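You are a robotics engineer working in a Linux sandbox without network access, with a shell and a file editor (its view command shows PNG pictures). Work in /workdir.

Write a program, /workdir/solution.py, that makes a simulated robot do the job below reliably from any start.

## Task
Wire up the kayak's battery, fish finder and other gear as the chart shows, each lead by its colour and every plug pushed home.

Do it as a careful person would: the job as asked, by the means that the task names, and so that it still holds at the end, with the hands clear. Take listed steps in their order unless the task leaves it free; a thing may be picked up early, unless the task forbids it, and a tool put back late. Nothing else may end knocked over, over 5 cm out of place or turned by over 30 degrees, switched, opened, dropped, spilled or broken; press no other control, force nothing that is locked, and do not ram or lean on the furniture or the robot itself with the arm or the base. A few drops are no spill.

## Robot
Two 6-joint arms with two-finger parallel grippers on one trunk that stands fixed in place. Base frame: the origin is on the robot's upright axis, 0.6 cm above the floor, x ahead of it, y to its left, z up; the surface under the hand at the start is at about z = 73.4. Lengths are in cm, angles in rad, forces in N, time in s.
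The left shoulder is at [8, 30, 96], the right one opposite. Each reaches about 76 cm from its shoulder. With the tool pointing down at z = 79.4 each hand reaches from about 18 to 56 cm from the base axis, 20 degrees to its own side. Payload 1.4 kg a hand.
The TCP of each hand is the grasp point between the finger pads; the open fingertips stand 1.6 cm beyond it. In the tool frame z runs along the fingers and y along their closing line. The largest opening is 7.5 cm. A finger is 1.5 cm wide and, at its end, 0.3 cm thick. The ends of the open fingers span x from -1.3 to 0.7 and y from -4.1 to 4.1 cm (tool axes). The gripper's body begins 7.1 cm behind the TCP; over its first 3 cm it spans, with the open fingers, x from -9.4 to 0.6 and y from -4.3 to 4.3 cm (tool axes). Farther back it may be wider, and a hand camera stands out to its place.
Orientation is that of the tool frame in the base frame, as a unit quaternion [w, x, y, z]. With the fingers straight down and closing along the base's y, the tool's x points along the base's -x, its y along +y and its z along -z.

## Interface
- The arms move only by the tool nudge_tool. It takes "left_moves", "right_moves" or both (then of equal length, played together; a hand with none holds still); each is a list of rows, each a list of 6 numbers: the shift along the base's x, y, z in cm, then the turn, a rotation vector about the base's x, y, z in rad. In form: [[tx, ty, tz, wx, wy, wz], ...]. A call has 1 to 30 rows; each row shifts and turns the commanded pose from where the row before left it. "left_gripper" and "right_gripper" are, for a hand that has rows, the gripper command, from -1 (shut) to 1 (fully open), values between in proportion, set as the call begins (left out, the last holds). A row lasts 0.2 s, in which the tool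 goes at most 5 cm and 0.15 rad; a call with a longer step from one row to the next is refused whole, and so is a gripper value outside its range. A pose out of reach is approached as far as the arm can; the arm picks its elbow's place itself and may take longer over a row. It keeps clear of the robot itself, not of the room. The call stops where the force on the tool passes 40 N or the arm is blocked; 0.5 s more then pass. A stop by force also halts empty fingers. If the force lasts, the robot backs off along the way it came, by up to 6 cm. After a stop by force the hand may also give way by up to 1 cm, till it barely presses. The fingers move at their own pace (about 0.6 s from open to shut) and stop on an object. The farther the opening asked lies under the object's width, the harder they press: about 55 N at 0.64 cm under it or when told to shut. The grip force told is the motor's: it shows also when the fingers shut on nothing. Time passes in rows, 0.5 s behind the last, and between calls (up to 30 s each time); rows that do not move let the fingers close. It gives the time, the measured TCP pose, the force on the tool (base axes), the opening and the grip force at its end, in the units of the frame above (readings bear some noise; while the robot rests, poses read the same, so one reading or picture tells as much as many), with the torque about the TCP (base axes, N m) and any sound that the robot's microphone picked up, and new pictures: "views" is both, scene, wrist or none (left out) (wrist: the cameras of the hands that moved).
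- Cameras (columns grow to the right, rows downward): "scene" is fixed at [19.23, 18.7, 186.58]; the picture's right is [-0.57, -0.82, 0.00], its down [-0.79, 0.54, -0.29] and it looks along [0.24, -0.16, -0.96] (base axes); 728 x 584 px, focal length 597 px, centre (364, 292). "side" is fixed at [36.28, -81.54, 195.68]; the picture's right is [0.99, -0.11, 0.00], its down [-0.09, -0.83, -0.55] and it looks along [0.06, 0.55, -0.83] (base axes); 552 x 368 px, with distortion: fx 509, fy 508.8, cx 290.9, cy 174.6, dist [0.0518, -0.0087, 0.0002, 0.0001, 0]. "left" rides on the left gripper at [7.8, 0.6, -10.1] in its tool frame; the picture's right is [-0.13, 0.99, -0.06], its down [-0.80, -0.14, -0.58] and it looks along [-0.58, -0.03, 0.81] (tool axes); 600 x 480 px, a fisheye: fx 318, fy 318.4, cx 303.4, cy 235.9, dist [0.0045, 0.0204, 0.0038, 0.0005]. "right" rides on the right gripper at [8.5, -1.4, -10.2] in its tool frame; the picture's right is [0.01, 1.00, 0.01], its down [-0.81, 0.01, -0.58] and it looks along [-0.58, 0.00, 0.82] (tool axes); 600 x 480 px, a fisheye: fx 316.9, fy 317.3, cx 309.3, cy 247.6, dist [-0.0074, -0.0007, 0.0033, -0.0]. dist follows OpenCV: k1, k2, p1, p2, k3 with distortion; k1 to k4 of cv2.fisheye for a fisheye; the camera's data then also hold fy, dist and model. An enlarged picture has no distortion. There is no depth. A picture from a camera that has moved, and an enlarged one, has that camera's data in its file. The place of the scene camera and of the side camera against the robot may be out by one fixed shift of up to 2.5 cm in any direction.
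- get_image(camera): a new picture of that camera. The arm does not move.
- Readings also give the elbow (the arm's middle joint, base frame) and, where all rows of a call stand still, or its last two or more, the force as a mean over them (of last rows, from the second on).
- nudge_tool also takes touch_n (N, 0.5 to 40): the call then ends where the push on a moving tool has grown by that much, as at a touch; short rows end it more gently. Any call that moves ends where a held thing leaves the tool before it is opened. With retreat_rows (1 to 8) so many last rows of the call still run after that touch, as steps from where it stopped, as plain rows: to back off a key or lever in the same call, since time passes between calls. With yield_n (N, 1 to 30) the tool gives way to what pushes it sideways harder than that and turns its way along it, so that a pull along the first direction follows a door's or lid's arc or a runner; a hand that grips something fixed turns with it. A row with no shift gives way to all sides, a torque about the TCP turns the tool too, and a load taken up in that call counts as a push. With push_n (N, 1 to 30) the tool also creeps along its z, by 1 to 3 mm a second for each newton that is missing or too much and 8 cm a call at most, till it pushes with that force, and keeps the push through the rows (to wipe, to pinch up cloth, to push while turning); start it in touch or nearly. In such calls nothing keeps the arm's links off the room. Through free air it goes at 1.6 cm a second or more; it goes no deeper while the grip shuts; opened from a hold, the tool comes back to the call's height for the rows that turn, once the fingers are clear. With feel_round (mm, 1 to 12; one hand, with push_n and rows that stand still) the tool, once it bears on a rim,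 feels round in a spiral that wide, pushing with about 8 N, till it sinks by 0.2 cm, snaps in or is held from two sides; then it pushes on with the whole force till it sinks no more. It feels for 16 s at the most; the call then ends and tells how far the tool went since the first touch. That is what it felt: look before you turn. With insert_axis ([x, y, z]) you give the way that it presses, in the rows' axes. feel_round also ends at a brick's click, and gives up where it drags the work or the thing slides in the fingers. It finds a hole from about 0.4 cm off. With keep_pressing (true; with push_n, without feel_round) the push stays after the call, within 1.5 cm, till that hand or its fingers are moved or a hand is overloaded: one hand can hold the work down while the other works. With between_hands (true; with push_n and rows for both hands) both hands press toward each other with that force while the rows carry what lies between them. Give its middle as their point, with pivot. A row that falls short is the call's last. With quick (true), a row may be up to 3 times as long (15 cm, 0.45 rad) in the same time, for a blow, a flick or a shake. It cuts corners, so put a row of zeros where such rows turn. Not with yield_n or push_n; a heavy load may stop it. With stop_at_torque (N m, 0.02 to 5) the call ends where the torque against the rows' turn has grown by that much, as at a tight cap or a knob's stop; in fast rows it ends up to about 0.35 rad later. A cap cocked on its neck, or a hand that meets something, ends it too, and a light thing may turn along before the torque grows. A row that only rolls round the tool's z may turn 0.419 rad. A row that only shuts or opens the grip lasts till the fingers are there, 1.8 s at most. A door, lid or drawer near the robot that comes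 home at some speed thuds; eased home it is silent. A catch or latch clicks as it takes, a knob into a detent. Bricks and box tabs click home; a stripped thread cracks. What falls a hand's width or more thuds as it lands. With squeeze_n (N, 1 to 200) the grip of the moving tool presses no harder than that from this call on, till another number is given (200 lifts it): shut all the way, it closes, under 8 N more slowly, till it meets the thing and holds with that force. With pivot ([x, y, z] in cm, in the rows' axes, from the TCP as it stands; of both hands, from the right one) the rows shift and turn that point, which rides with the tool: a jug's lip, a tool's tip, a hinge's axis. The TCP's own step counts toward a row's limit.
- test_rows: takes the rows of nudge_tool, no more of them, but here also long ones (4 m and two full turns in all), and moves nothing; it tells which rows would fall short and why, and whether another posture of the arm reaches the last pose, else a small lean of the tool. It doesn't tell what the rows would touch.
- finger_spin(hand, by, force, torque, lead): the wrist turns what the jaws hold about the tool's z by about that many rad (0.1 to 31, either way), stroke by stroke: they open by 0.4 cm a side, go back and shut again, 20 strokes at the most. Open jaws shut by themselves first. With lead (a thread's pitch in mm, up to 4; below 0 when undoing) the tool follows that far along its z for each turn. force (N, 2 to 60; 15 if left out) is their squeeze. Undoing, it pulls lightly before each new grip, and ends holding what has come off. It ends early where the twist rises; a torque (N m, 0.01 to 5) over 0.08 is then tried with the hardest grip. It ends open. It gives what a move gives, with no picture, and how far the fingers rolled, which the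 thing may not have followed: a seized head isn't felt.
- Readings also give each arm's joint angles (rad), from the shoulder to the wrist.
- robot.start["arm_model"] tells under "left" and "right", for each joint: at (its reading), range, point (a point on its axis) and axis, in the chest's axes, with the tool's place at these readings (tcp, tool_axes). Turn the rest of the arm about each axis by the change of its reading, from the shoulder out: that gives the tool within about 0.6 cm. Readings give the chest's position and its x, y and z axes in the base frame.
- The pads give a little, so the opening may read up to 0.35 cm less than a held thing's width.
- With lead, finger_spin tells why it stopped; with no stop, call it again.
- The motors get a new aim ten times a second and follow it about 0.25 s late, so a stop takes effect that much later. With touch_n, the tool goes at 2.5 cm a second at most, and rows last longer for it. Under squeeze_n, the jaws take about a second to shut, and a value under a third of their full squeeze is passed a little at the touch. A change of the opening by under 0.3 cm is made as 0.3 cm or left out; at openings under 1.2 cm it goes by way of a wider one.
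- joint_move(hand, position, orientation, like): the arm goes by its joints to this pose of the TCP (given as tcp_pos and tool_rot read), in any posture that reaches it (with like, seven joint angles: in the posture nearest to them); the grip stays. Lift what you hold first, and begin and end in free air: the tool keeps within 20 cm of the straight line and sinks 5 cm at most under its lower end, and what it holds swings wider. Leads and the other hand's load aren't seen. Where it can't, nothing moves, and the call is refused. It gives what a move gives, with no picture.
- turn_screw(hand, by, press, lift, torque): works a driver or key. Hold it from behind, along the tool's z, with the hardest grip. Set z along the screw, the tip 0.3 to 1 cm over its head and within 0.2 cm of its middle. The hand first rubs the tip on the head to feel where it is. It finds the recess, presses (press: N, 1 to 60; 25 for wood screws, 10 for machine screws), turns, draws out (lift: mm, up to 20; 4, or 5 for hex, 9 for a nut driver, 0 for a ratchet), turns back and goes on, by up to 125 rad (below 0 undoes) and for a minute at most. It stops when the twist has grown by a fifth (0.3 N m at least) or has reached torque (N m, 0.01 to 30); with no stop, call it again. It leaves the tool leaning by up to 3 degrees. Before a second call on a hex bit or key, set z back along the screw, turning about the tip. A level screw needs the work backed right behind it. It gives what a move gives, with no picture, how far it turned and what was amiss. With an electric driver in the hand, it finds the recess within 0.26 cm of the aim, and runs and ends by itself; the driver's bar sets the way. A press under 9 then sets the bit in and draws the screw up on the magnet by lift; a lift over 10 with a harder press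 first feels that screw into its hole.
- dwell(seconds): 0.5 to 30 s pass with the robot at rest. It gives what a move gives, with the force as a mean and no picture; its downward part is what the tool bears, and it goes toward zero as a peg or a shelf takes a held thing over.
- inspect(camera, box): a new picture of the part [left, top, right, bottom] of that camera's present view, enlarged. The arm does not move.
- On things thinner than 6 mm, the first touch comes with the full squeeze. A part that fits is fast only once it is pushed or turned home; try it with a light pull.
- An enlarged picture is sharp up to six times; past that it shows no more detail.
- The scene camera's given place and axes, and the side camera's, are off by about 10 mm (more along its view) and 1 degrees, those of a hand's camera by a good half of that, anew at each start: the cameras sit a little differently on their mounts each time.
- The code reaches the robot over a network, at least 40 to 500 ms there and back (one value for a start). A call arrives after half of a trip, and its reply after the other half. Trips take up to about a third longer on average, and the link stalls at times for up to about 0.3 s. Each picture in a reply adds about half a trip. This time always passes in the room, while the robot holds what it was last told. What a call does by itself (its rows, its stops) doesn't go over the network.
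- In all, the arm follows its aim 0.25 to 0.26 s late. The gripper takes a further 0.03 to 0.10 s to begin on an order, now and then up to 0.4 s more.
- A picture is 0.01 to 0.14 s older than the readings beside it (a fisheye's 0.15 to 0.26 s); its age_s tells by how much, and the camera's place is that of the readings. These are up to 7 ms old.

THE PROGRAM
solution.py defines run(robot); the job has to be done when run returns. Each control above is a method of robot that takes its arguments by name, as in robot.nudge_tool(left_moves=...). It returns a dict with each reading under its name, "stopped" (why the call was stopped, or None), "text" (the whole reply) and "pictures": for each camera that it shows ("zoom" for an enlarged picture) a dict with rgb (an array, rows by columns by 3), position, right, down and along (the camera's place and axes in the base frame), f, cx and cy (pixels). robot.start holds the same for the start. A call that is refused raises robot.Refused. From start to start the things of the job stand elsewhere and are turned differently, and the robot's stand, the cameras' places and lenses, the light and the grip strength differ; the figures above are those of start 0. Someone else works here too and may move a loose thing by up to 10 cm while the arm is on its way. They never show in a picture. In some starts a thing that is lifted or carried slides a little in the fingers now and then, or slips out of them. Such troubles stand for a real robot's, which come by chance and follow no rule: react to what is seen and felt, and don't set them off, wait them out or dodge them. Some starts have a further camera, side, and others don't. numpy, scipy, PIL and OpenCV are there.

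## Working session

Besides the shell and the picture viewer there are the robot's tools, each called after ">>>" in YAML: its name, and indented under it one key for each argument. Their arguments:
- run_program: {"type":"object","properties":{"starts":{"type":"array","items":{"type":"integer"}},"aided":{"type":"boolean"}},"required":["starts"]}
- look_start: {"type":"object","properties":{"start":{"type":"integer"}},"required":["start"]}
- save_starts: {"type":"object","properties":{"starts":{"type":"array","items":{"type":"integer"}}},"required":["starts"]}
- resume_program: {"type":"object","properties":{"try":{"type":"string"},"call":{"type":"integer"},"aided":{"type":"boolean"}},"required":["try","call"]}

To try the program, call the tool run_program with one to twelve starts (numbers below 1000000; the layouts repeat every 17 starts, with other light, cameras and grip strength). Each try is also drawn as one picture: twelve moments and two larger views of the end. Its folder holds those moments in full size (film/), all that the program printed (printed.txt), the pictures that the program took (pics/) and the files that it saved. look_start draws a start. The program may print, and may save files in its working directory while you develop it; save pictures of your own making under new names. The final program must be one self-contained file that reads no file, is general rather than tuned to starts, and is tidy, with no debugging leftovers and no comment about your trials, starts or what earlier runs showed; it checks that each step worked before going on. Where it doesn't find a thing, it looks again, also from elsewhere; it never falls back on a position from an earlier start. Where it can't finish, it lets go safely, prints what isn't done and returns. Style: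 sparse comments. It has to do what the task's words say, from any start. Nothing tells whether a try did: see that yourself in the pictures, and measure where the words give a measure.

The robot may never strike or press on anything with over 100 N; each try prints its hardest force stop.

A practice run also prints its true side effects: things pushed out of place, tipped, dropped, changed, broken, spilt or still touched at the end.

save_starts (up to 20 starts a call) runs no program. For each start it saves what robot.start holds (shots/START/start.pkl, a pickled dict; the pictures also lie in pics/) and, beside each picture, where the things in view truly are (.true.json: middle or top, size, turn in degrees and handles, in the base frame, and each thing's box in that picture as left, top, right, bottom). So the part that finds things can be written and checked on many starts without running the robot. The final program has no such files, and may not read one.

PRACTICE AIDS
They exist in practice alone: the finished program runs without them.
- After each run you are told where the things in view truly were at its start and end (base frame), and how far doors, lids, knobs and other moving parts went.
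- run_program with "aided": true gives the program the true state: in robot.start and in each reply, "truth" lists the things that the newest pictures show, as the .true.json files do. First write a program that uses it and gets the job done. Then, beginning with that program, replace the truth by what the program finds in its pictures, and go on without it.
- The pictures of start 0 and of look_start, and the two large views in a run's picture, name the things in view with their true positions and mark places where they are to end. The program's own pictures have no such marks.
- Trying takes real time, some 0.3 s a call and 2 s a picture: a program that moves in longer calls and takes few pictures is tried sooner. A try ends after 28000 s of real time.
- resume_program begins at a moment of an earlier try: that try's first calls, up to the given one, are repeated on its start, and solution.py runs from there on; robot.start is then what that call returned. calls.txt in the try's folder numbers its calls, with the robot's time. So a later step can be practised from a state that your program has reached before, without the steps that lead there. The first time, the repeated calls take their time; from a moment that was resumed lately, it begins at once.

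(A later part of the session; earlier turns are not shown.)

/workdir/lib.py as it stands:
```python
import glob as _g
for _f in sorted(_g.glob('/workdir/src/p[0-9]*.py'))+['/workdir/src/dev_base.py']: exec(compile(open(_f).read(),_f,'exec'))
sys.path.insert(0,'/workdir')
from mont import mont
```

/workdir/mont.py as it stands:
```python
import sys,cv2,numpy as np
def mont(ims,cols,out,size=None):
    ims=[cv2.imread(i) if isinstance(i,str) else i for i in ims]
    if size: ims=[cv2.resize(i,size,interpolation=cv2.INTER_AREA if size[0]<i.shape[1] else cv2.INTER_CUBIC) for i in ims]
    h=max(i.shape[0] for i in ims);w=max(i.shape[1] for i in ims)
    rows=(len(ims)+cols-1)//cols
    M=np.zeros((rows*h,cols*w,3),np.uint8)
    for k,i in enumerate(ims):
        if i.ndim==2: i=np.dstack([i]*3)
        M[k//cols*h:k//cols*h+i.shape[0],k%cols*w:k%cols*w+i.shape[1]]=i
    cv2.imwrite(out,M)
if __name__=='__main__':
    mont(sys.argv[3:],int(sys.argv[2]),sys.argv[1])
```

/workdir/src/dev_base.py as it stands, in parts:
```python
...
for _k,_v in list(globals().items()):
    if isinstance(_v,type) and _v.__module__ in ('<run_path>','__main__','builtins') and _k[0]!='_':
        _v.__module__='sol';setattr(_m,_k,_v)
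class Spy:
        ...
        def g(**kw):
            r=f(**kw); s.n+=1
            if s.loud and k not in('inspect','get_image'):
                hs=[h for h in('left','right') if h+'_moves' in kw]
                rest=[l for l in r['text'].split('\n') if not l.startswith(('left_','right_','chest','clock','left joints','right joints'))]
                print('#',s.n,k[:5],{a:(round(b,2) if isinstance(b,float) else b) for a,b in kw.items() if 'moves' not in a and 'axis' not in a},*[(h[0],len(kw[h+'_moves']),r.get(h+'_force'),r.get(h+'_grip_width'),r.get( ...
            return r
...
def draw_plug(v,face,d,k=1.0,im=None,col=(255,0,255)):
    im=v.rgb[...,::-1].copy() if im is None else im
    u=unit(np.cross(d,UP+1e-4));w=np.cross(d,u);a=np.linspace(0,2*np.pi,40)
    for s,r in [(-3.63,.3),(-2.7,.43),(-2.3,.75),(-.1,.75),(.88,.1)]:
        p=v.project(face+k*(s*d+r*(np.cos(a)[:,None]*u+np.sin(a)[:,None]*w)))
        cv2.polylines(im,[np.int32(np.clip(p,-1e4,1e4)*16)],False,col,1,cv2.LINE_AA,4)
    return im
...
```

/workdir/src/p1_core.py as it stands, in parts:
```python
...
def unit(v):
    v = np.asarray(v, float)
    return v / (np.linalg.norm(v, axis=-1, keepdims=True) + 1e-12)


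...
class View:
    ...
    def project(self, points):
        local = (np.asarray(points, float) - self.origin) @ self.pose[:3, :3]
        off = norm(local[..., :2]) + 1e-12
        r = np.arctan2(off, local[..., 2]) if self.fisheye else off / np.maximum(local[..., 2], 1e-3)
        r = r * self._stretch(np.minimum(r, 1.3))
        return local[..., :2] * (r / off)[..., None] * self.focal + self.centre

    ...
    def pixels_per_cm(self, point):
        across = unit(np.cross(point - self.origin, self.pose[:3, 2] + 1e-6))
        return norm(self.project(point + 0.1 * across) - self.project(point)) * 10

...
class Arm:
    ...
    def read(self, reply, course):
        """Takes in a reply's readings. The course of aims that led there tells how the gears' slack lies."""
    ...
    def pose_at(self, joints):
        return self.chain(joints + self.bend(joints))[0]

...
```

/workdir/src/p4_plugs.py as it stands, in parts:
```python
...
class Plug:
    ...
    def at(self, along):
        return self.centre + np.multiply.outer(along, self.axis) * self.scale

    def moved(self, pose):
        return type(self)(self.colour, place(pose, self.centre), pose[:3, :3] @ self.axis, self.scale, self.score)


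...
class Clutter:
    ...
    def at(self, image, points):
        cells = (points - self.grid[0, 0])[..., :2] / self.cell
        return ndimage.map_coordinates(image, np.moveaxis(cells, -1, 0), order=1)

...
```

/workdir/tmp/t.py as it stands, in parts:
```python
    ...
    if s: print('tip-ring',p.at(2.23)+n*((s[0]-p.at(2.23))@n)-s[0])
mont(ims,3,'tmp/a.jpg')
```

```bash
cd /workdir && cat > lg.sh <<'E'
#!/bin/sh
# compact log
grep -v -e '   ends' -e '^seated' -e 'LOOK' -e '^ *$' runs/$1/printed.txt | sed -e 's/examine \([LR]\) [a-z~]*\[[^]]*\] y[-0-9]* r[-0-9]* s[0-9.]* -> (/ex \1/' -e 's/\(take G([^)]*)\) [a-z~]*\[[^]]*\] y[-0-9]* r[-0-9]* s[0-9.]*/\1/' -e 's/line_up \([LR]\) [a-z]\[[^]]*\] y[-0-9]* r[-0-9]* s[0-9.]*/lu/' -e 's/  */ /g' -e 's/\([0-9]*N:[-0-9.]*\),[-0-9.]*,[-0-9.]*/\1/g' -e 's/0\.\([0-9][0-9]\)/.\1/g' -e 's/heard: //' | cut -c1-${2:-260}
E
chmod +x lg.sh; ./lg.sh 018_start36
```

```text
scale .9955230733468768
[31] ex L y[39.2 45.9 74.9] y80 r0 s.88 ) 
[33] take G(l l48 r0) -> y[-.19 0. 1.52] y180 r48 s.66 w1.28
 ring [ 0.1 -.06] r.88 sh1.00 [40] lu transducer SONAR 1.00 -> y[-.23 .04 1.5 ] y-179 r52 s.61 
 ring None push tilt-0 roll0 [-.07 .06 -.05] 3N:.26 11N:.37 1N:.05 1N:.18 MISS
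 ring [ .02 -.03] r.88 sh1.00 [52] lu transducer SONAR 1.00 -> y[-.21 -.01 1.5 ] y-174 r54 s.67 
 ring [-.05 -.03] r.88 sh.25 push tilt-0 roll0 [.08 .02 .03] 6N:.24 15N:.39 19N:.48 21N:.57 23N:.65 24N:.68 5N:.34 2N:.32 MISS
 ring [-.02 -.01] r.88 sh1.00 [68] lu transducer SONAR 1.00 -> y[-.19 0. 1.41] y-176 r53 s.68 
 ring [ .05 -.01] r.88 sh.26 push tilt0 roll-0 [-.07 .06 .04] 5N:.17 14N:.32 1N:.11 -0N:.11 MISS
 ring [.01 .02] r.88 sh1.00 [80] lu transducer SONAR 1.00 -> y[-.15 .01 1.36] y-176 r53 s.69 
 ring [ .02 -0. ] r.88 sh.33 push tilt-0 roll0 [.08 0.1 .02] 4N:.16 5N:.37 13N:.68 17N:.79 19N:.87 24N:1.01 9N:.57 2N:.53 MISS
 # 96 force [array([ 20.1, 1. , -14.8])]
 ring [ .01 -.03] r.88 sh.62 [96] lu transducer SONAR 1.00 -> y[ .14 -.03 1.67] y-173 r49 s.42 
 ring None push tilt0 roll0 [-.02 -.02 -.03] 3N:.15 10N:.31 1N:-.07 0N:-.04 MISS
 ring [-.01 .04] r.88 sh.74 [108] lu transducer SONAR 1.00 -> y[ .22 -.01 1.59] y-173 r50 s.42 
 ring None push tilt-0 roll-0 [-.07 0.1 -.11] 5N:.03 11N:.21 12N:2.03 1N:1.64 -0N:1.62 MISS
TROUBLE the yellow plug does not go into transducer SONAR
[128] ex L r[43.6 5.9 74.8] y-69 r4 s.90 ) 
[131] take G(l l48 r12) -> r[-.06 0. 1.76] y-180 r48 s.66 w1.31
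 ring [-.07 -.09] r.88 sh.61 [138] lu battery FINDER -1.00 -> r[.09 .06 1.59] y180 r49 s.80 
 ring [.06 0. ] r.88 sh.33 push tilt-0 roll0 [ .01 .02 -.21] 2N:.23 7N:.53 13N:.80 15N:1.36 snap 3N:1.18 1N:1.16 HOME
[158] ex L r[38.9 26.4 74.9] y73 r3 s.87 ) 
[160] take G(l l48 r0) -> r[-.37 0. 1.53] y-180 r48 s.52 w1.28
 ring [ .01 -.09] r.88 sh1.00 [167] lu fish finder POWER 1.00 -> r[-.25 .06 1.45] y-179 r48 s.72 
 ring [-.03 -.05] r.88 sh.26 push tilt-0 roll-0 [-.04 .05 -.02] 2N:.23 5N:.67 10N:1.15 18N:1.48 snap 7N:1.18 3N:1.16 HOME
[185] ex R g[ 46.9 -43.2 74.9] y-83 r2 s.87 ) 
 # 188 the right forearm leant on something, up to 43 N | stopped in row 18 (right hand): the arm was blocked (forearm on something outside); the commanded pose is now the measured one [(array([-0.4, 0.2, -0.1]), 2.34)]
[187] take G(r l45 r0) !!
TROUBLE an arm was stopped: stopped in row 18 (right hand): the arm was blocked (forearm on something outside); the commanded pose is now the measured one
 # 192 the right forearm leant on something, up to 8 N [(array([-3.1, 0. , 1.1]), 2.34)]
[191] ex R b[ 38.3 -35.4 75. ] y-86 r3 s.91 ) 
 # 194 the right forearm leant on something, up to 7 N [(array([-1.3, -0.2, 0.1]), 2.34)]
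[193] take G(r l45 r0) -> b[-.37 0. 1.7 ] y-180 r45 s.84 w1.28
 ring [.03 .05] r.88 sh1.00 [200] lu livewell pump PUMP -1.00 -> b[-.29 .09 1.78] y175 r49 s.63 
 ring [0. .02] r.88 sh.24 push tilt-0 roll0 [-0. .04 .09] 5N:.23 13N:.35 2N:.18 1N:.17 MISS
 ring [.07 .04] r.88 sh1.00 [212] lu livewell pump PUMP -1.00 -> b[-.26 .12 1.78] y174 r49 s.60 
 ring [.01 .04] r.88 sh.21 push tilt0 roll0 [-.15 .05 -.18] 3N:.20 12N:.35 18N:.44 20N:.50 23N:.59 24N:.68 2N:.31 1N:.29 MISS
 ring [-.02 -.01] r.88 sh.97 [228] lu livewell pump PUMP -1.00 -> b[-.25 .15 1.78] y174 r48 s.60 
 ring None push tilt-0 roll-0 [ .12 -.01 .02] 3N:.23 12N:.39 2N:.07 -1N:.05 MISS
 ring [.01 0. ] r.88 sh1.00 [240] lu livewell pump PUMP -1.00 -> b[-.28 .14 1.84] y174 r48 s.61 
 ring [-.06 -.03] r.88 sh.29 push tilt-0 roll-0 [ .03 .01 -.02] 4N:.28 13N:.42 18N:.53 20N:.61 23N:.69 25N:.82 1N:.30 1N:.31 MISS
 ring [-0. .01] r.88 sh.97 [256] lu livewell pump PUMP -1.00 -> b[-.28 .16 1.87] y175 r45 s.54 
 ring None push tilt0 roll0 [-.05 0.1 0. ] 4N:.37 15N:.52 18N:.69 19N:.80 22N:.90 23N:1.03 -0N:.49 -0N:.40 MISS
 ring [-.01 -.01] r.88 sh1.00 [272] lu livewell pump PUMP -1.00 -> b[-.33 .19 1.87] y173 r36 s.52 
 ring None push tilt6 roll1 [ .07 .02 -.05] 3N:.55 11N:.71 18N:.82 21N:.92 23N:1.01 25N:1.20 1N:.61 1N:.59 MISS
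TROUBLE the blue plug does not go into livewell pump PUMP
[295] ex R b[31.1 3.5 74.9] y73 r1 s.89 ) 
[298] take G(r l45 r0) -> b[-.39 0. 1.53] y-180 r45 s.61 w1.28
 ring [.04 .01] r.88 sh.49 ring [.04 .03] r.88 sh1.00 [306] lu battery PUMP 1.00 -> b[-.23 .02 1.57] y179 r49 s.61 
 ring [ .02 -.05] r.88 sh.33 push tilt-0 roll0 [-.15 -.05 -.17] 3N:.13 7N:.32 1N:.31 -0N:.30 MISS
 ring [-.01 .03] r.88 sh.54 [322] lu battery PUMP 1.00 -> b[-.13 .06 1.46] y174 r51 s.63 
 ring None push tilt0 roll0 [-0.1 .05 .11] 3N:.06 8N:.48 11N:1.04 snap 7N:.87 4N:.86 HOME
[341] ex R b[ 42.6 -33.2 75. ] y-39 r-3 s.87 ) 
[343] take G(r l48 r0) -> b[-.28 0. 1.67] y-180 r48 s.84 w1.34
 ring [-.02 -.03] r.88 sh1.00 [350] lu livewell pump PUMP -1.00 -> b[-.16 .08 1.77] y175 r50 s.65 
 ring None push tilt0 roll0 [-.04 .01 -.07] 4N:.06 6N:.29 14N:.55 18N:.75 19N:.84 18N:1.15 snap 8N:.74 5N:.72 HOME
[370] ex R w[ 44.6 -18.6 75. ] y-77 r5 s.85 ) 
 # 377 the right forearm leant on something, up to 7 N [(array([-0.9, -1.6, 1.5]), 2.34)]
[372] take G(r l45 r0) !!
TROUBLE the fingers do not get down beside the white lead
 # 378 the right forearm leant on something, up to 6 N [(array([-0.1, -0.3, -0.5]), 2.34)]
[381] ex L y[36.8 44.1 75. ] y38 r-3 s.83 ) 
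[383] take G(l l48 r0) -> y[-.45 0. 1.59] y180 r48 s.66 w1.28
 ring [-0. -.03] r.89 sh1.00 [391] lu transducer SONAR 1.00 -> y[-.34 -.02 1.57] y-174 r54 s.63 
 ring [ .06 -.04] r.88 sh.36 push tilt-0 roll0 [ .03 .04 -0.1 ] 6N:.20 12N:.36 1N:.19 -0N:.18 MISS
 ring [.01 .01] r.88 sh1.00 [403] lu transducer SONAR 1.00 -> y[-.28 -0. 1.45] y-173 r54 s.68 
 ring None push tilt0 roll0 [-.01 0. -0.1 ] 3N:.11 7N:.27 10N:.40 13N:.47 18N:.85 26N:.99 9N:.58 4N:.54 MISS
 # 419 force [array([ 21.2, 2.4, -16.4])]
 ring [ .03 -0. ] r.88 sh.39 ring [-.03 .05] r.88 sh1.00 [419] lu transducer SONAR 1.00 -> y[-.28 -.05 1.56] y-169 r66 s.54 
TROUBLE the yellow plug sits badly in the fingers
[430] shift g[ 46.9 -11.3 75. ] y118 r0 s.63 n43 (battery SOLAR) -> (G(r l35 r0) g~[ 45.8 -22.3 74.5] y83 r0 s.00 turn-23) g~[ 34.3 -42.2 74.5] y61 r0 s.00
[430] ex R g~[ 46.1 -22.3 74.5] y83 r0 s1.11 ) 
[432] take G(r l35 r0) -> g~[.27 0. 1.47] y180 r35 s1.11 w.19
 # 440 the right forearm leant on something, up to 7 N [(array([ 17.1, 27. , -10.7]), .19)]
[446] ex R g[ 45.2 -53. 74.9] y-66 r-5 s.87 ) 
[448] take G(r l48 r0) -> g[-.36 0. 1.66] y180 r48 s.73 w1.28
 ring [.02 .04] r.88 sh.57 [456] lu solar panel SOLAR 1.00 -> g[-.29 .04 1.69] y179 r48 s.62 
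 ring [ .02 -0. ] r.88 sh.32 push tilt0 roll-0 [-.05 .15 .03] 2N:.30 10N:.63 14N:.86 20N:1.03 18N:1.36 24N:1.60 snap 8N:1.17 4N:1.16 HOME
[476] ex R g[ 46.1 -22.7 74.9] y-53 r-8 s.86 ) 
[478] take G(r l48 r12) !!
TROUBLE the fingers do not get down beside the green lead
[485] shift g[ 45.9 -22.9 75. ] y-59 r-0 s.73 n15 (battery SOLAR) -> (G(r l15 r20) g[ 45.9 -22.9 75. ] y-59 r-0 s.73 turn-23) g[ 33.9 -22.9 75. ] y-82 r-0 s.73
[485] ex R g[ 46.1 -22.7 74.9] y-53 r-8 s.82 ) 
[487] take G(r l15 r20) -> g[.11 0. 1.51] y-180 r22 s.79 w1.25
[501] shift g[ 37.1 -23. 75. ] y-116 r-1 s.76 n15 (battery SOLAR) -> (G(r l15 r0 rev) g[ 37.1 -23. 75. ] y-116 r-1 s.76 turn45) g[ 33.3 -19.8 75. ] y-71 r-1 s.76
[501] ex R g[ 37. -23.1 74.9] y-103 r-6 s.82 ) 
TROUBLE the green lead cannot be taken there
[506] ex L g[ 36.4 -23.7 75.2] y-103 r-2 s.77 ) 
[509] take G(l l48 r0) !!
TROUBLE the green plug has moved
[515] shift g[ 37.1 -23.1 75. ] y-109 r-2 s.75 n16 (battery SOLAR) -> (G(r l15 r0 rev) g[ 37.1 -23.1 75. ] y-109 r-2 s.75 turn23) g[ 33.3 -19.9 75. ] y-87 r-2 s.75
[515] ex R g[ 37. -23.1 75.1] y-103 r-7 s.83 ) 
[517] take G(r l15 r0 rev) -> g[.22 0. 1.2 ] y0 r-10 s.53 w1.34
[532] ex L y[37.2 35.9 74.9] y38 r2 s.84 ) 
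[534] take G(l l48 r0) -> y[-.21 0. 1.55] y180 r48 s.60 w1.28
 ring [-.02 .04] r.88 sh1.00 [541] lu transducer SONAR 1.00 -> y[-.12 .06 1.55] y-179 r53 s.67 
 ring None push tilt0 roll0 [.07 .08 .18] 5N:.20 10N:.34 2N:.15 -0N:.13 MISS
 ring [ .06 -.09] r.88 sh1.00 [553] lu transducer SONAR 1.00 -> y[-.08 .08 1.41] y180 r53 s.71 
 ring [ .11 -.01] r.88 sh.21 push tilt-0 roll0 [ .04 -0. .01] 3N:.10 6N:.36 11N:.56 14N:.71 16N:.87 19N:1.08 8N:.69 2N:.65 MISS
 # 569 force [array([ 25.2, 0.5, -20.9])]
 # 570 stopped in row 4 (left hand): the held thing left the tool; the commanded pose is now the measured one [(array([ 1.6, 0.8, -1. ]), 0.0)]
[569] lu transducer SONAR 1.00 !!
TROUBLE an arm was stopped: stopped in row 4 (left hand): the held thing left the tool; the commanded pose is now the measured one
[577] ex L g[ 36.6 -21.9 75.1] y-102 r-2 s.76 ) 
[580] take G(l l48 r0) !!
TROUBLE the green plug has moved
[586] ex L w[30.4 39.6 75. ] y103 r1 s.93 ) 
[588] take G(l l48 r0) !!
TROUBLE the white plug has moved
[593] shift y[38.7 5.7 75. ] y-91 r-2 s.67 n50 (fish finder SONAR) -> (G(l l15 r0) y~[40.3 19.8 74.6] y-91 r0 s.00 turn0) y~[37.3 36.6 74.6] y-91 r0 s.00
[593] ex L y~[39.8 19.9 74.6] y-91 r0 s1.12 ) 
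[595] take G(l l15 r0) !!
TROUBLE the fingers do not get down beside the yellow lead
[601] shift g[ 36.9 -22. 75. ] y-99 r0 s.79 n40 (battery SOLAR) -> (G(r l15 r0 rev) g~[ 38. -18.3 74.5] y-102 r0 s.00 turn23) g~[ 35.5 -22.6 74.5] y-80 r0 s.00
[601] ex R g~[ 37.7 -18.3 74.5] y-97 r0 s1.12 ) 
[603] take G(r l15 r0 rev) -> g~[0.4 0. 1.23] y0 r-16 s1.12 w.38
[617] examine L g[ 37.9 -23.7 75. ] y-88 r-1 s.78 !!
TROUBLE the green lead is not where it was seen
[624] shift g[ 37.9 -23.7 75. ] y-87 r-0 s.79 n37 (battery SOLAR) -> (G(r l15 r0 rev) g~[ 38.1 -19.9 74.5] y-87 r0 s.00 turn0) g~[ 35.6 -24.2 74.5] y-87 r0 s.00
[624] ex R g~[ 37.8 -19.9 74.5] y-81 r0 s1.13 ) 
[626] take G(r l15 r0 rev) -> g~[.12 0. 1.27] y-0 r-15 s1.13 w.38
[640] examine L g[ 38.3 -24. 75. ] y-80 r-0 s.81 !!
TROUBLE the green lead is not where it was seen
DONE 5 cpu 124.154204524 real 1407.7499024868011
```

```bash
cd /workdir && cat > fits.py <<'E'
exec(open('/workdir/lib.py').read());exec(open('/workdir/src/d1.py').read())
def load(run):
    out=[]
    with open(glob.glob('/workdir/runs/%s/L.pkl'%run)[0],'rb') as f:
        while True:
            try: out.append(pickle.load(f))
            except EOFError: return out
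def tile(v,p,tag='',S=300,draw=True):
    im=v.rgb[...,::-1].copy()
    if draw: im=draw_plug(v,p.at(1.35),p.axis,p.scale,im)
    x,y=v.project(p.centre);w=int(min(600,v.pixels_per_cm(p.centre)*(3.2 if abs(p.axis@unit(p.centre-v.origin))>.92 else 7)))
    im=cv2.resize(cv2.getRectSubPix(im,(w,w),(float(np.clip(x,0,599)),float(np.clip(y,0,599)))),(S,S),interpolation=cv2.INTER_AREA)[::-1,::-1].copy()
    cv2.putText(im,tag+' %.2f'%p.score,(2,14),0,.5,(0,255,0));return im
if __name__=='__main__':
    sel=eval('lambda n,p,sp:'+sys.argv[2])
    F=[x[1:] for x in load(sys.argv[1]) if x[0]=='fit']
    mont([tile(v[-1],r,str(n),int(sys.argv[3]) if len(sys.argv)>3 else 300) for n,v,p,up,sp,re,r in F if sel(n,r,sp)][:24],int(sys.argv[4]) if len(sys.argv)>4 else 6,'tmp/a.jpg')
E
ls -la runs/018_start45 | head -8; du -sh runs; df -h . | tail -1; python3 fits.py 018_start45 'sp[1]==0.07 and n in (41,67,79,176,223,277,306,318,382,412,542,554)' 400 4
```

```text
total 21200
drwxr-xr-x  4 agent agent     4096 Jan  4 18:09 .
drwxr-xr-x 45 agent agent     4096 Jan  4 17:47 ..
-rw-r--r--  1 agent agent 17967669 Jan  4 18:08 L.pkl
-rw-r--r--  1 agent agent     5105 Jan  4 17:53 S163.pkl
-rw-r--r--  1 agent agent     5279 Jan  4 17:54 S194.pkl
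-rw-r--r--  1 agent agent     5452 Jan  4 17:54 S211.pkl
-rw-r--r--  1 agent agent     5629 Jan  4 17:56 S244.pkl
1.8G	runs
/dev/vda        252G  3.2G   78G   4% /Traceback (most recent call last):
  File "/workdir/fits.py", line 17, in <module>
    mont([tile(v[-1],r,str(n),int(sys.argv[3]) if len(sys.argv)>3 else 300) for n,v,p,up,sp,re,r in F if sel(n,r,sp)][:24],int(sys.argv[4]) if len(sys.argv)>4 else 6,'tmp/a.jpg')
    ~~~~^^^^^^^^^^^^^^^^^^^^^^^^^^^^^^^^^^^^^^^^^^^^^^^^^^^^^^^^^^^^^^^^^^^^^^^^^^^^^^^^^^^^^^^^^^^^^^^^^^^^^^^^^^^^^^^^^^^^^^^^^^^^^^^^^^^^^^^^^^^^^^^^^^^^^^^^^^^^^^^^^^^^^^^^^^
  File "/workdir/mont.py", line 5, in mont
    h=max(i.shape[0] for i in ims);w=max(i.shape[1] for i in ims)
ValueError: max() iterable argument is empty
```

View /workdir/tmp/a.jpg

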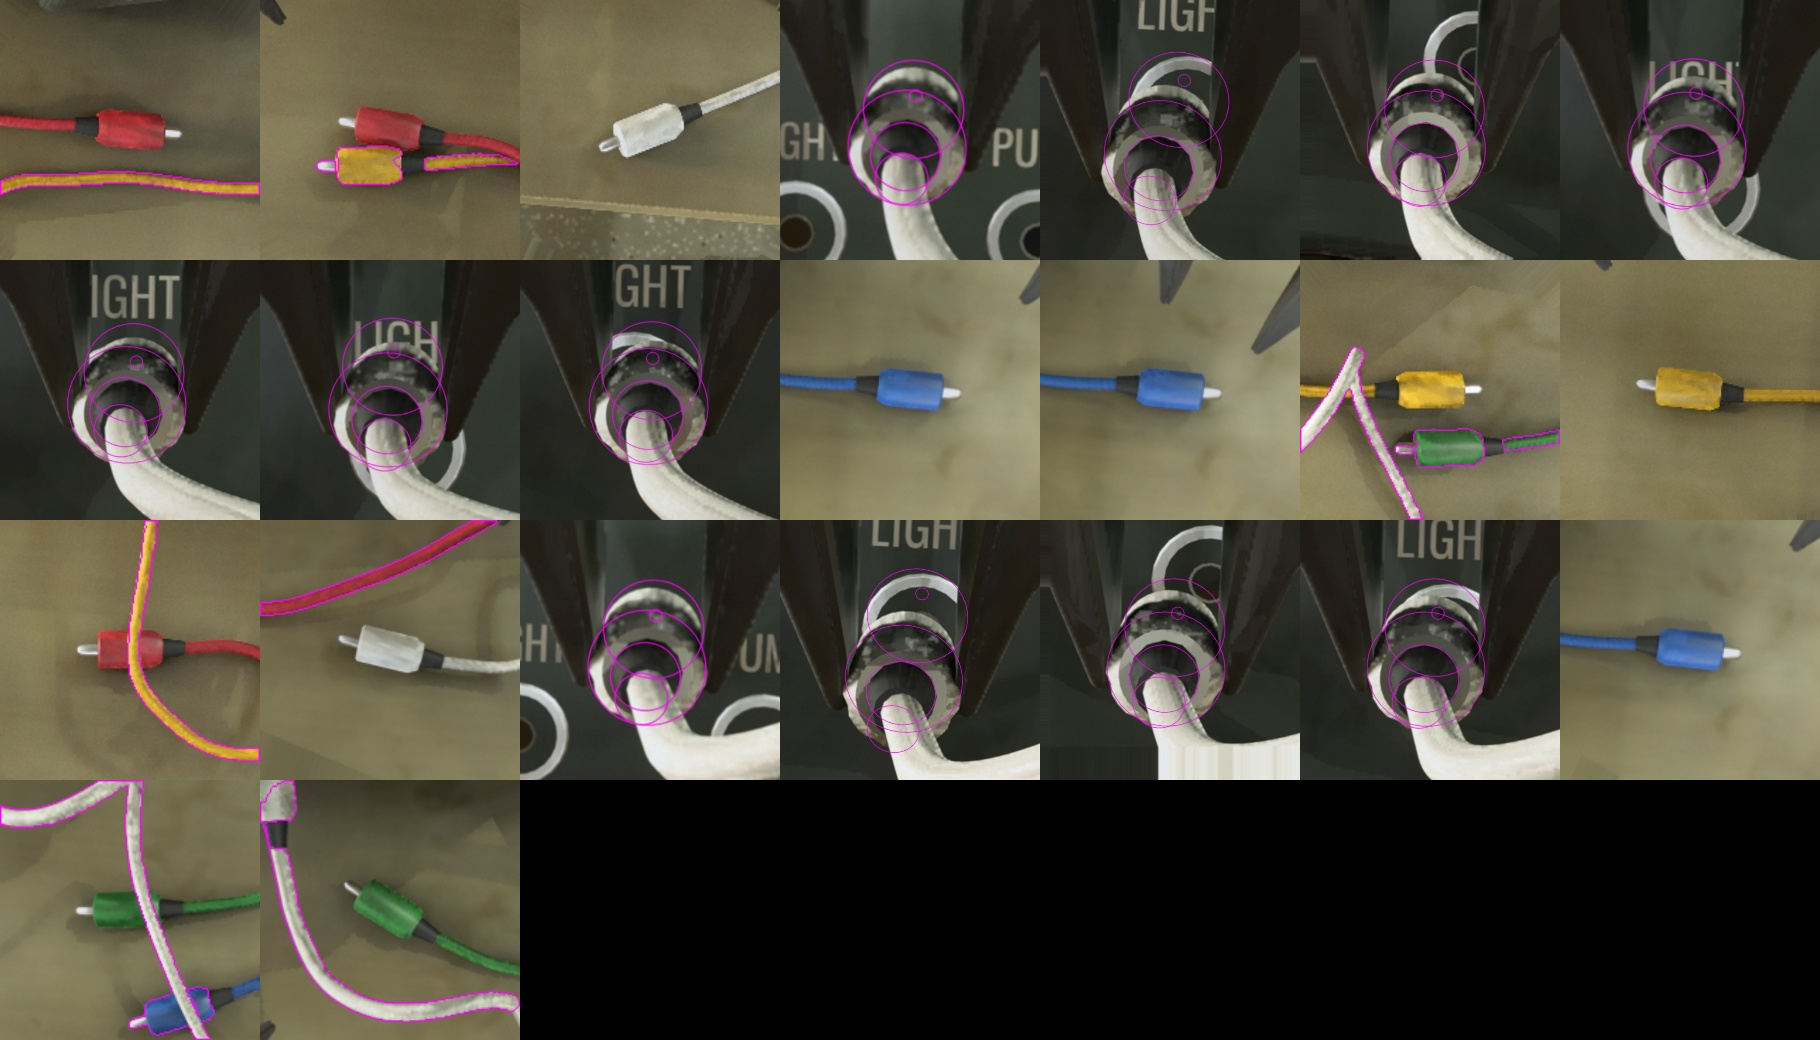

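```bash
cd /workdir && python3 fits.py 018_start45 'sp[1]==0.07 and n-2 in (41,67,79,176,223,277,306,318,382,412,542,554)' 400 4
```

```text
(no output)
```

View /workdir/tmp/a.jpg

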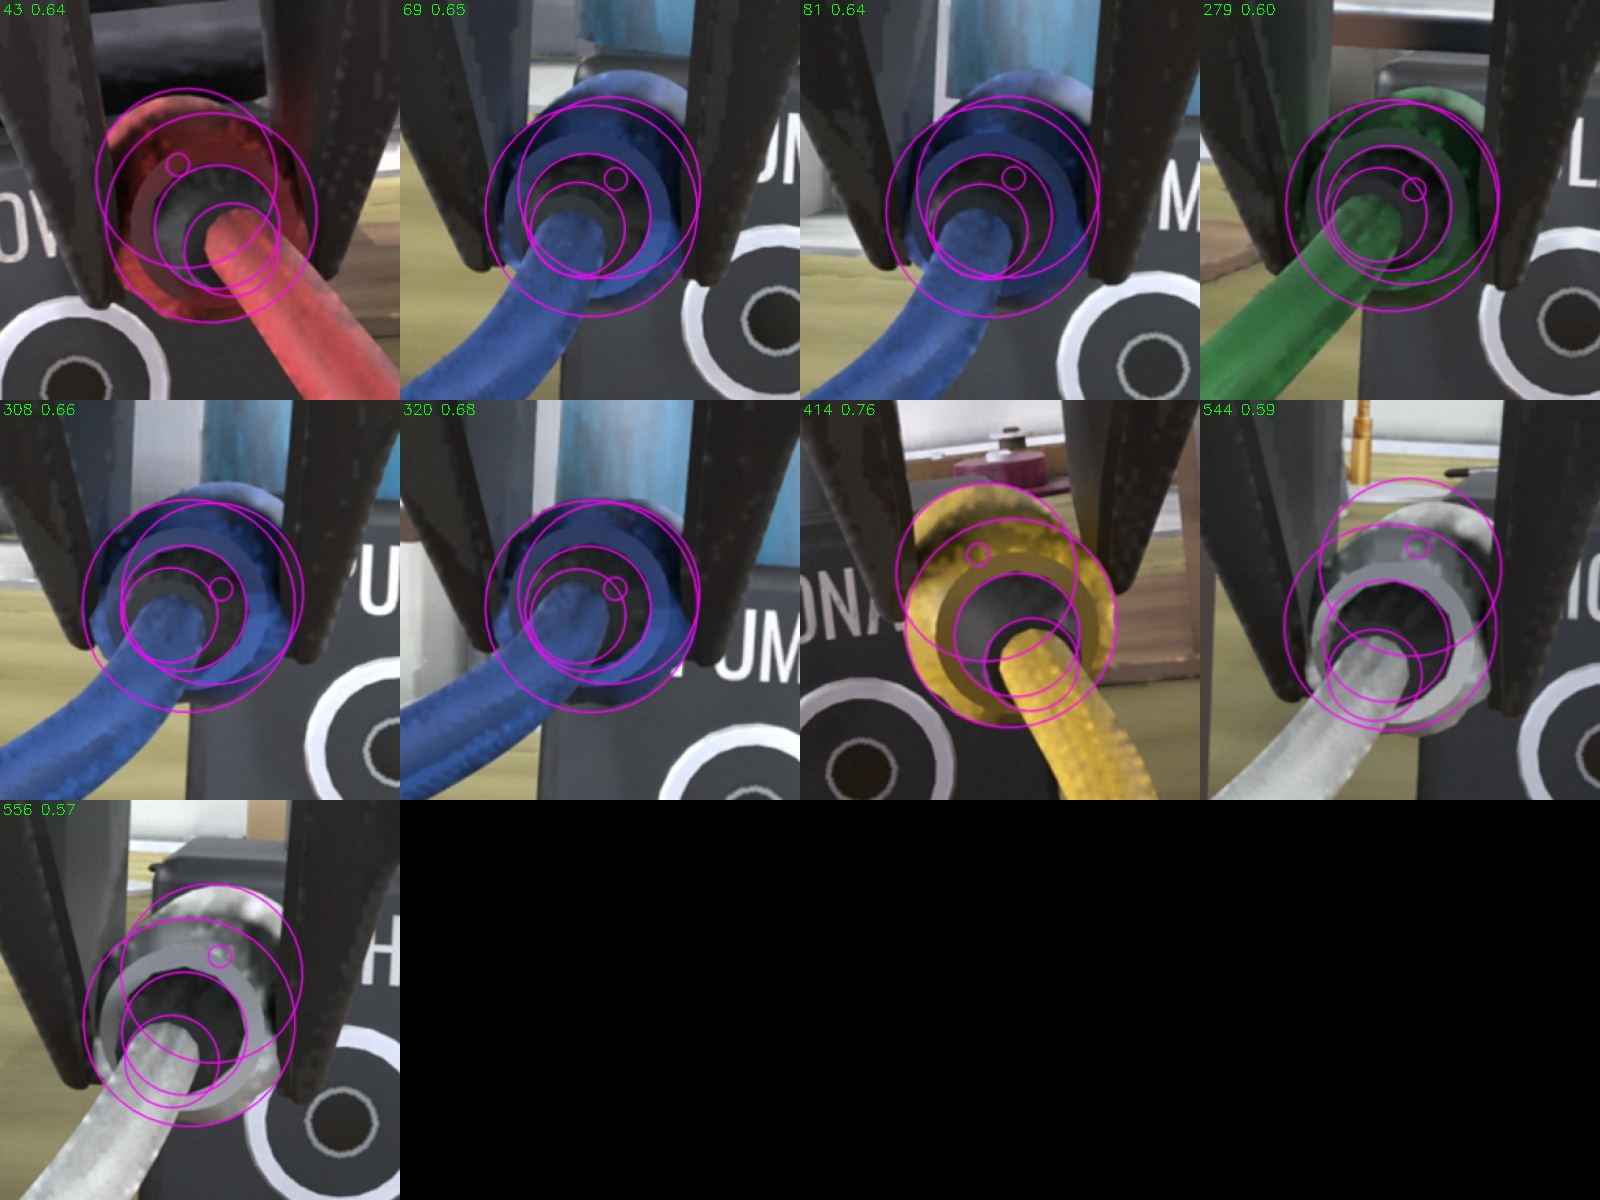

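```bash
cd /workdir && cat > tmp/b.py <<'E'
__name__='x';exec(open('fits.py').read())
H=[]
for run in ('018_start45','018_start36','018_start37'):
    L=load(run)
    for i,x in enumerate(L):
        if x[0]=='fit' and x[5][1]==0.07:
            n,v,p,up,sp,re,r=x[1:]
            nxt=[y for y in L[i+1:i+4] if y[0]=='ring' and y[1]<n+9]
            H.append(dict(run=run,n=n,view=v[0],guess=p,fit=r,more=[y[2] for y in nxt],port=L[i-1][3]))
pickle.dump(H,open('tmp/H.pkl','wb'))
T=[]
for h in H:
    v=h['view'];g=h['guess'].moved(np.linalg.inv(v.arm.pose_at(v.joints)))
    if abs(g.centre[1])<1e-4: T.append(tile(v,h['guess'],h['run'][-2:]+' %d'%h['n'],300))
print(len(H),len(T));mont(T[:30],6,'tmp/a.jpg')
E
python3 tmp/b.py
```

```text
Traceback (most recent call last):
  File "/workdir/tmp/b.py", line 4, in <module>
    L=load(run)
  File "<string>", line 6, in load
AttributeError: Can't get attribute 'View' on <module 'sol'>
```

View /workdir/tmp/a.jpg

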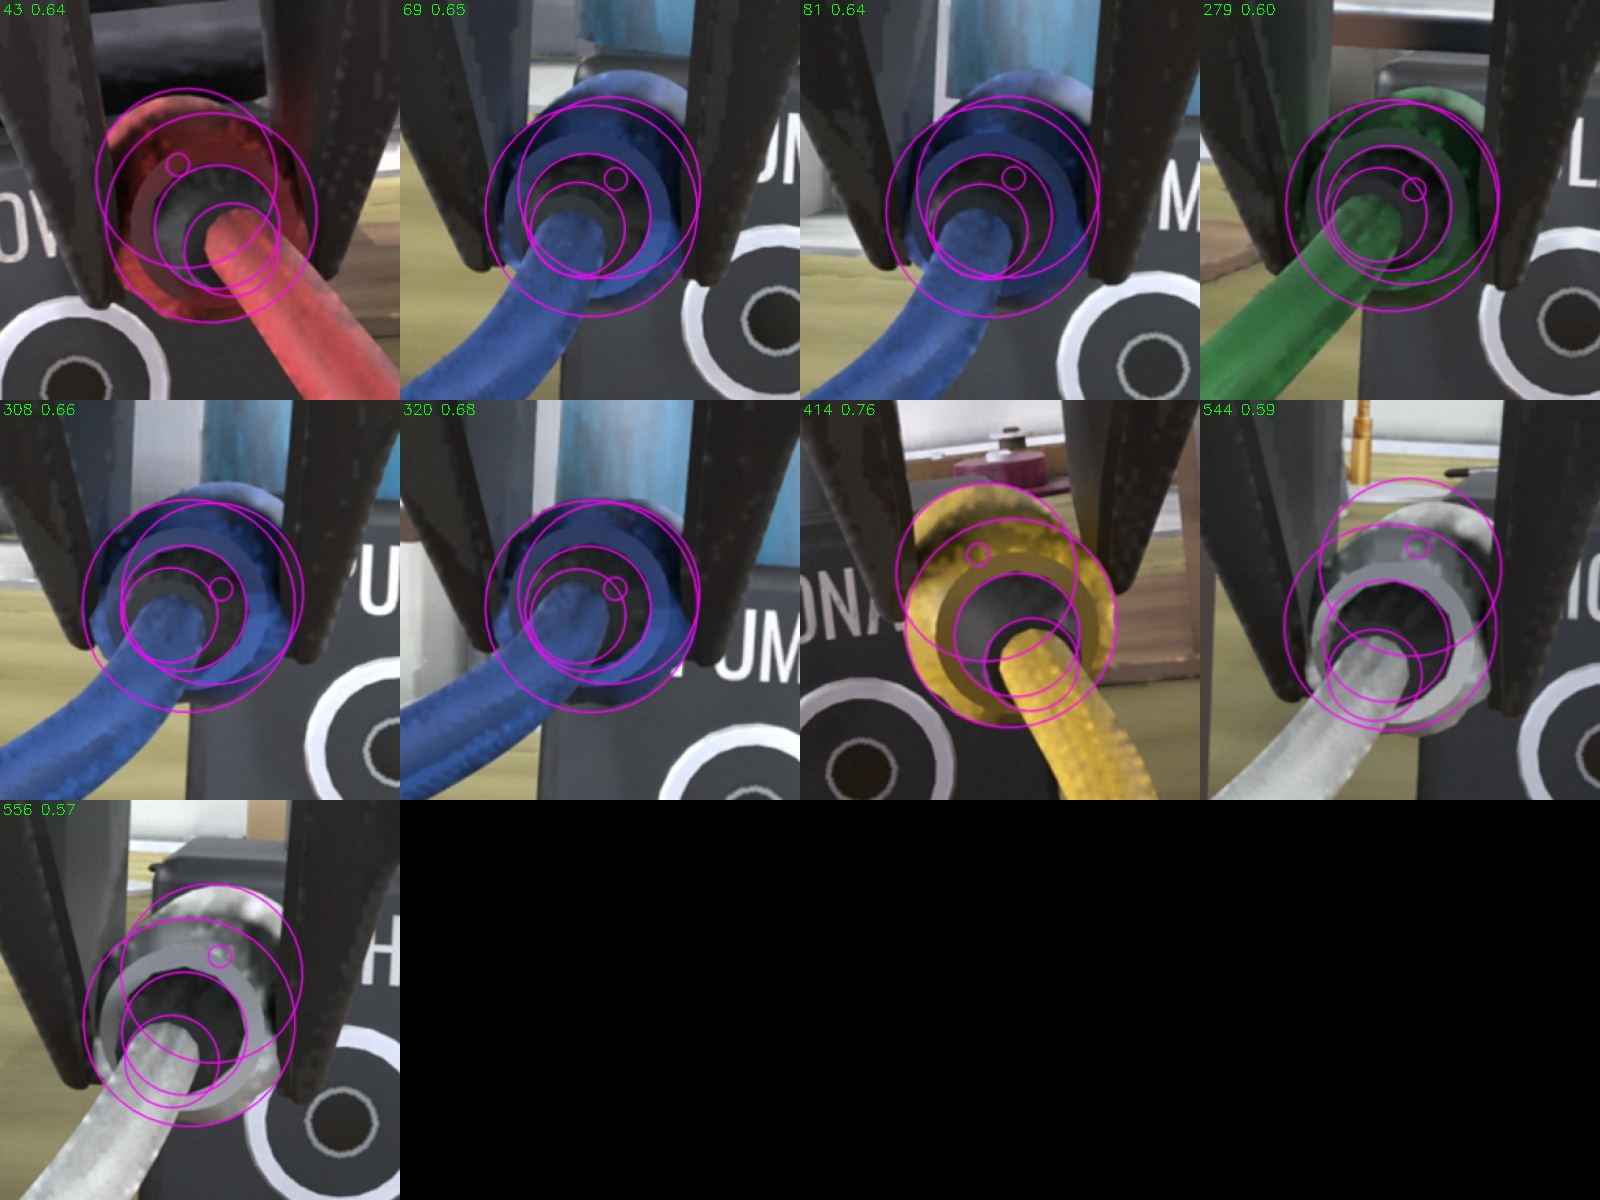

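```bash
cd /workdir && sed -n '1,/^if __name__/p' fits.py | sed '$d' > dl.py && sed -i "1s/.*/exec(open('dl.py').read())/" tmp/b.py && python3 tmp/b.py
```

```text
60 28
```

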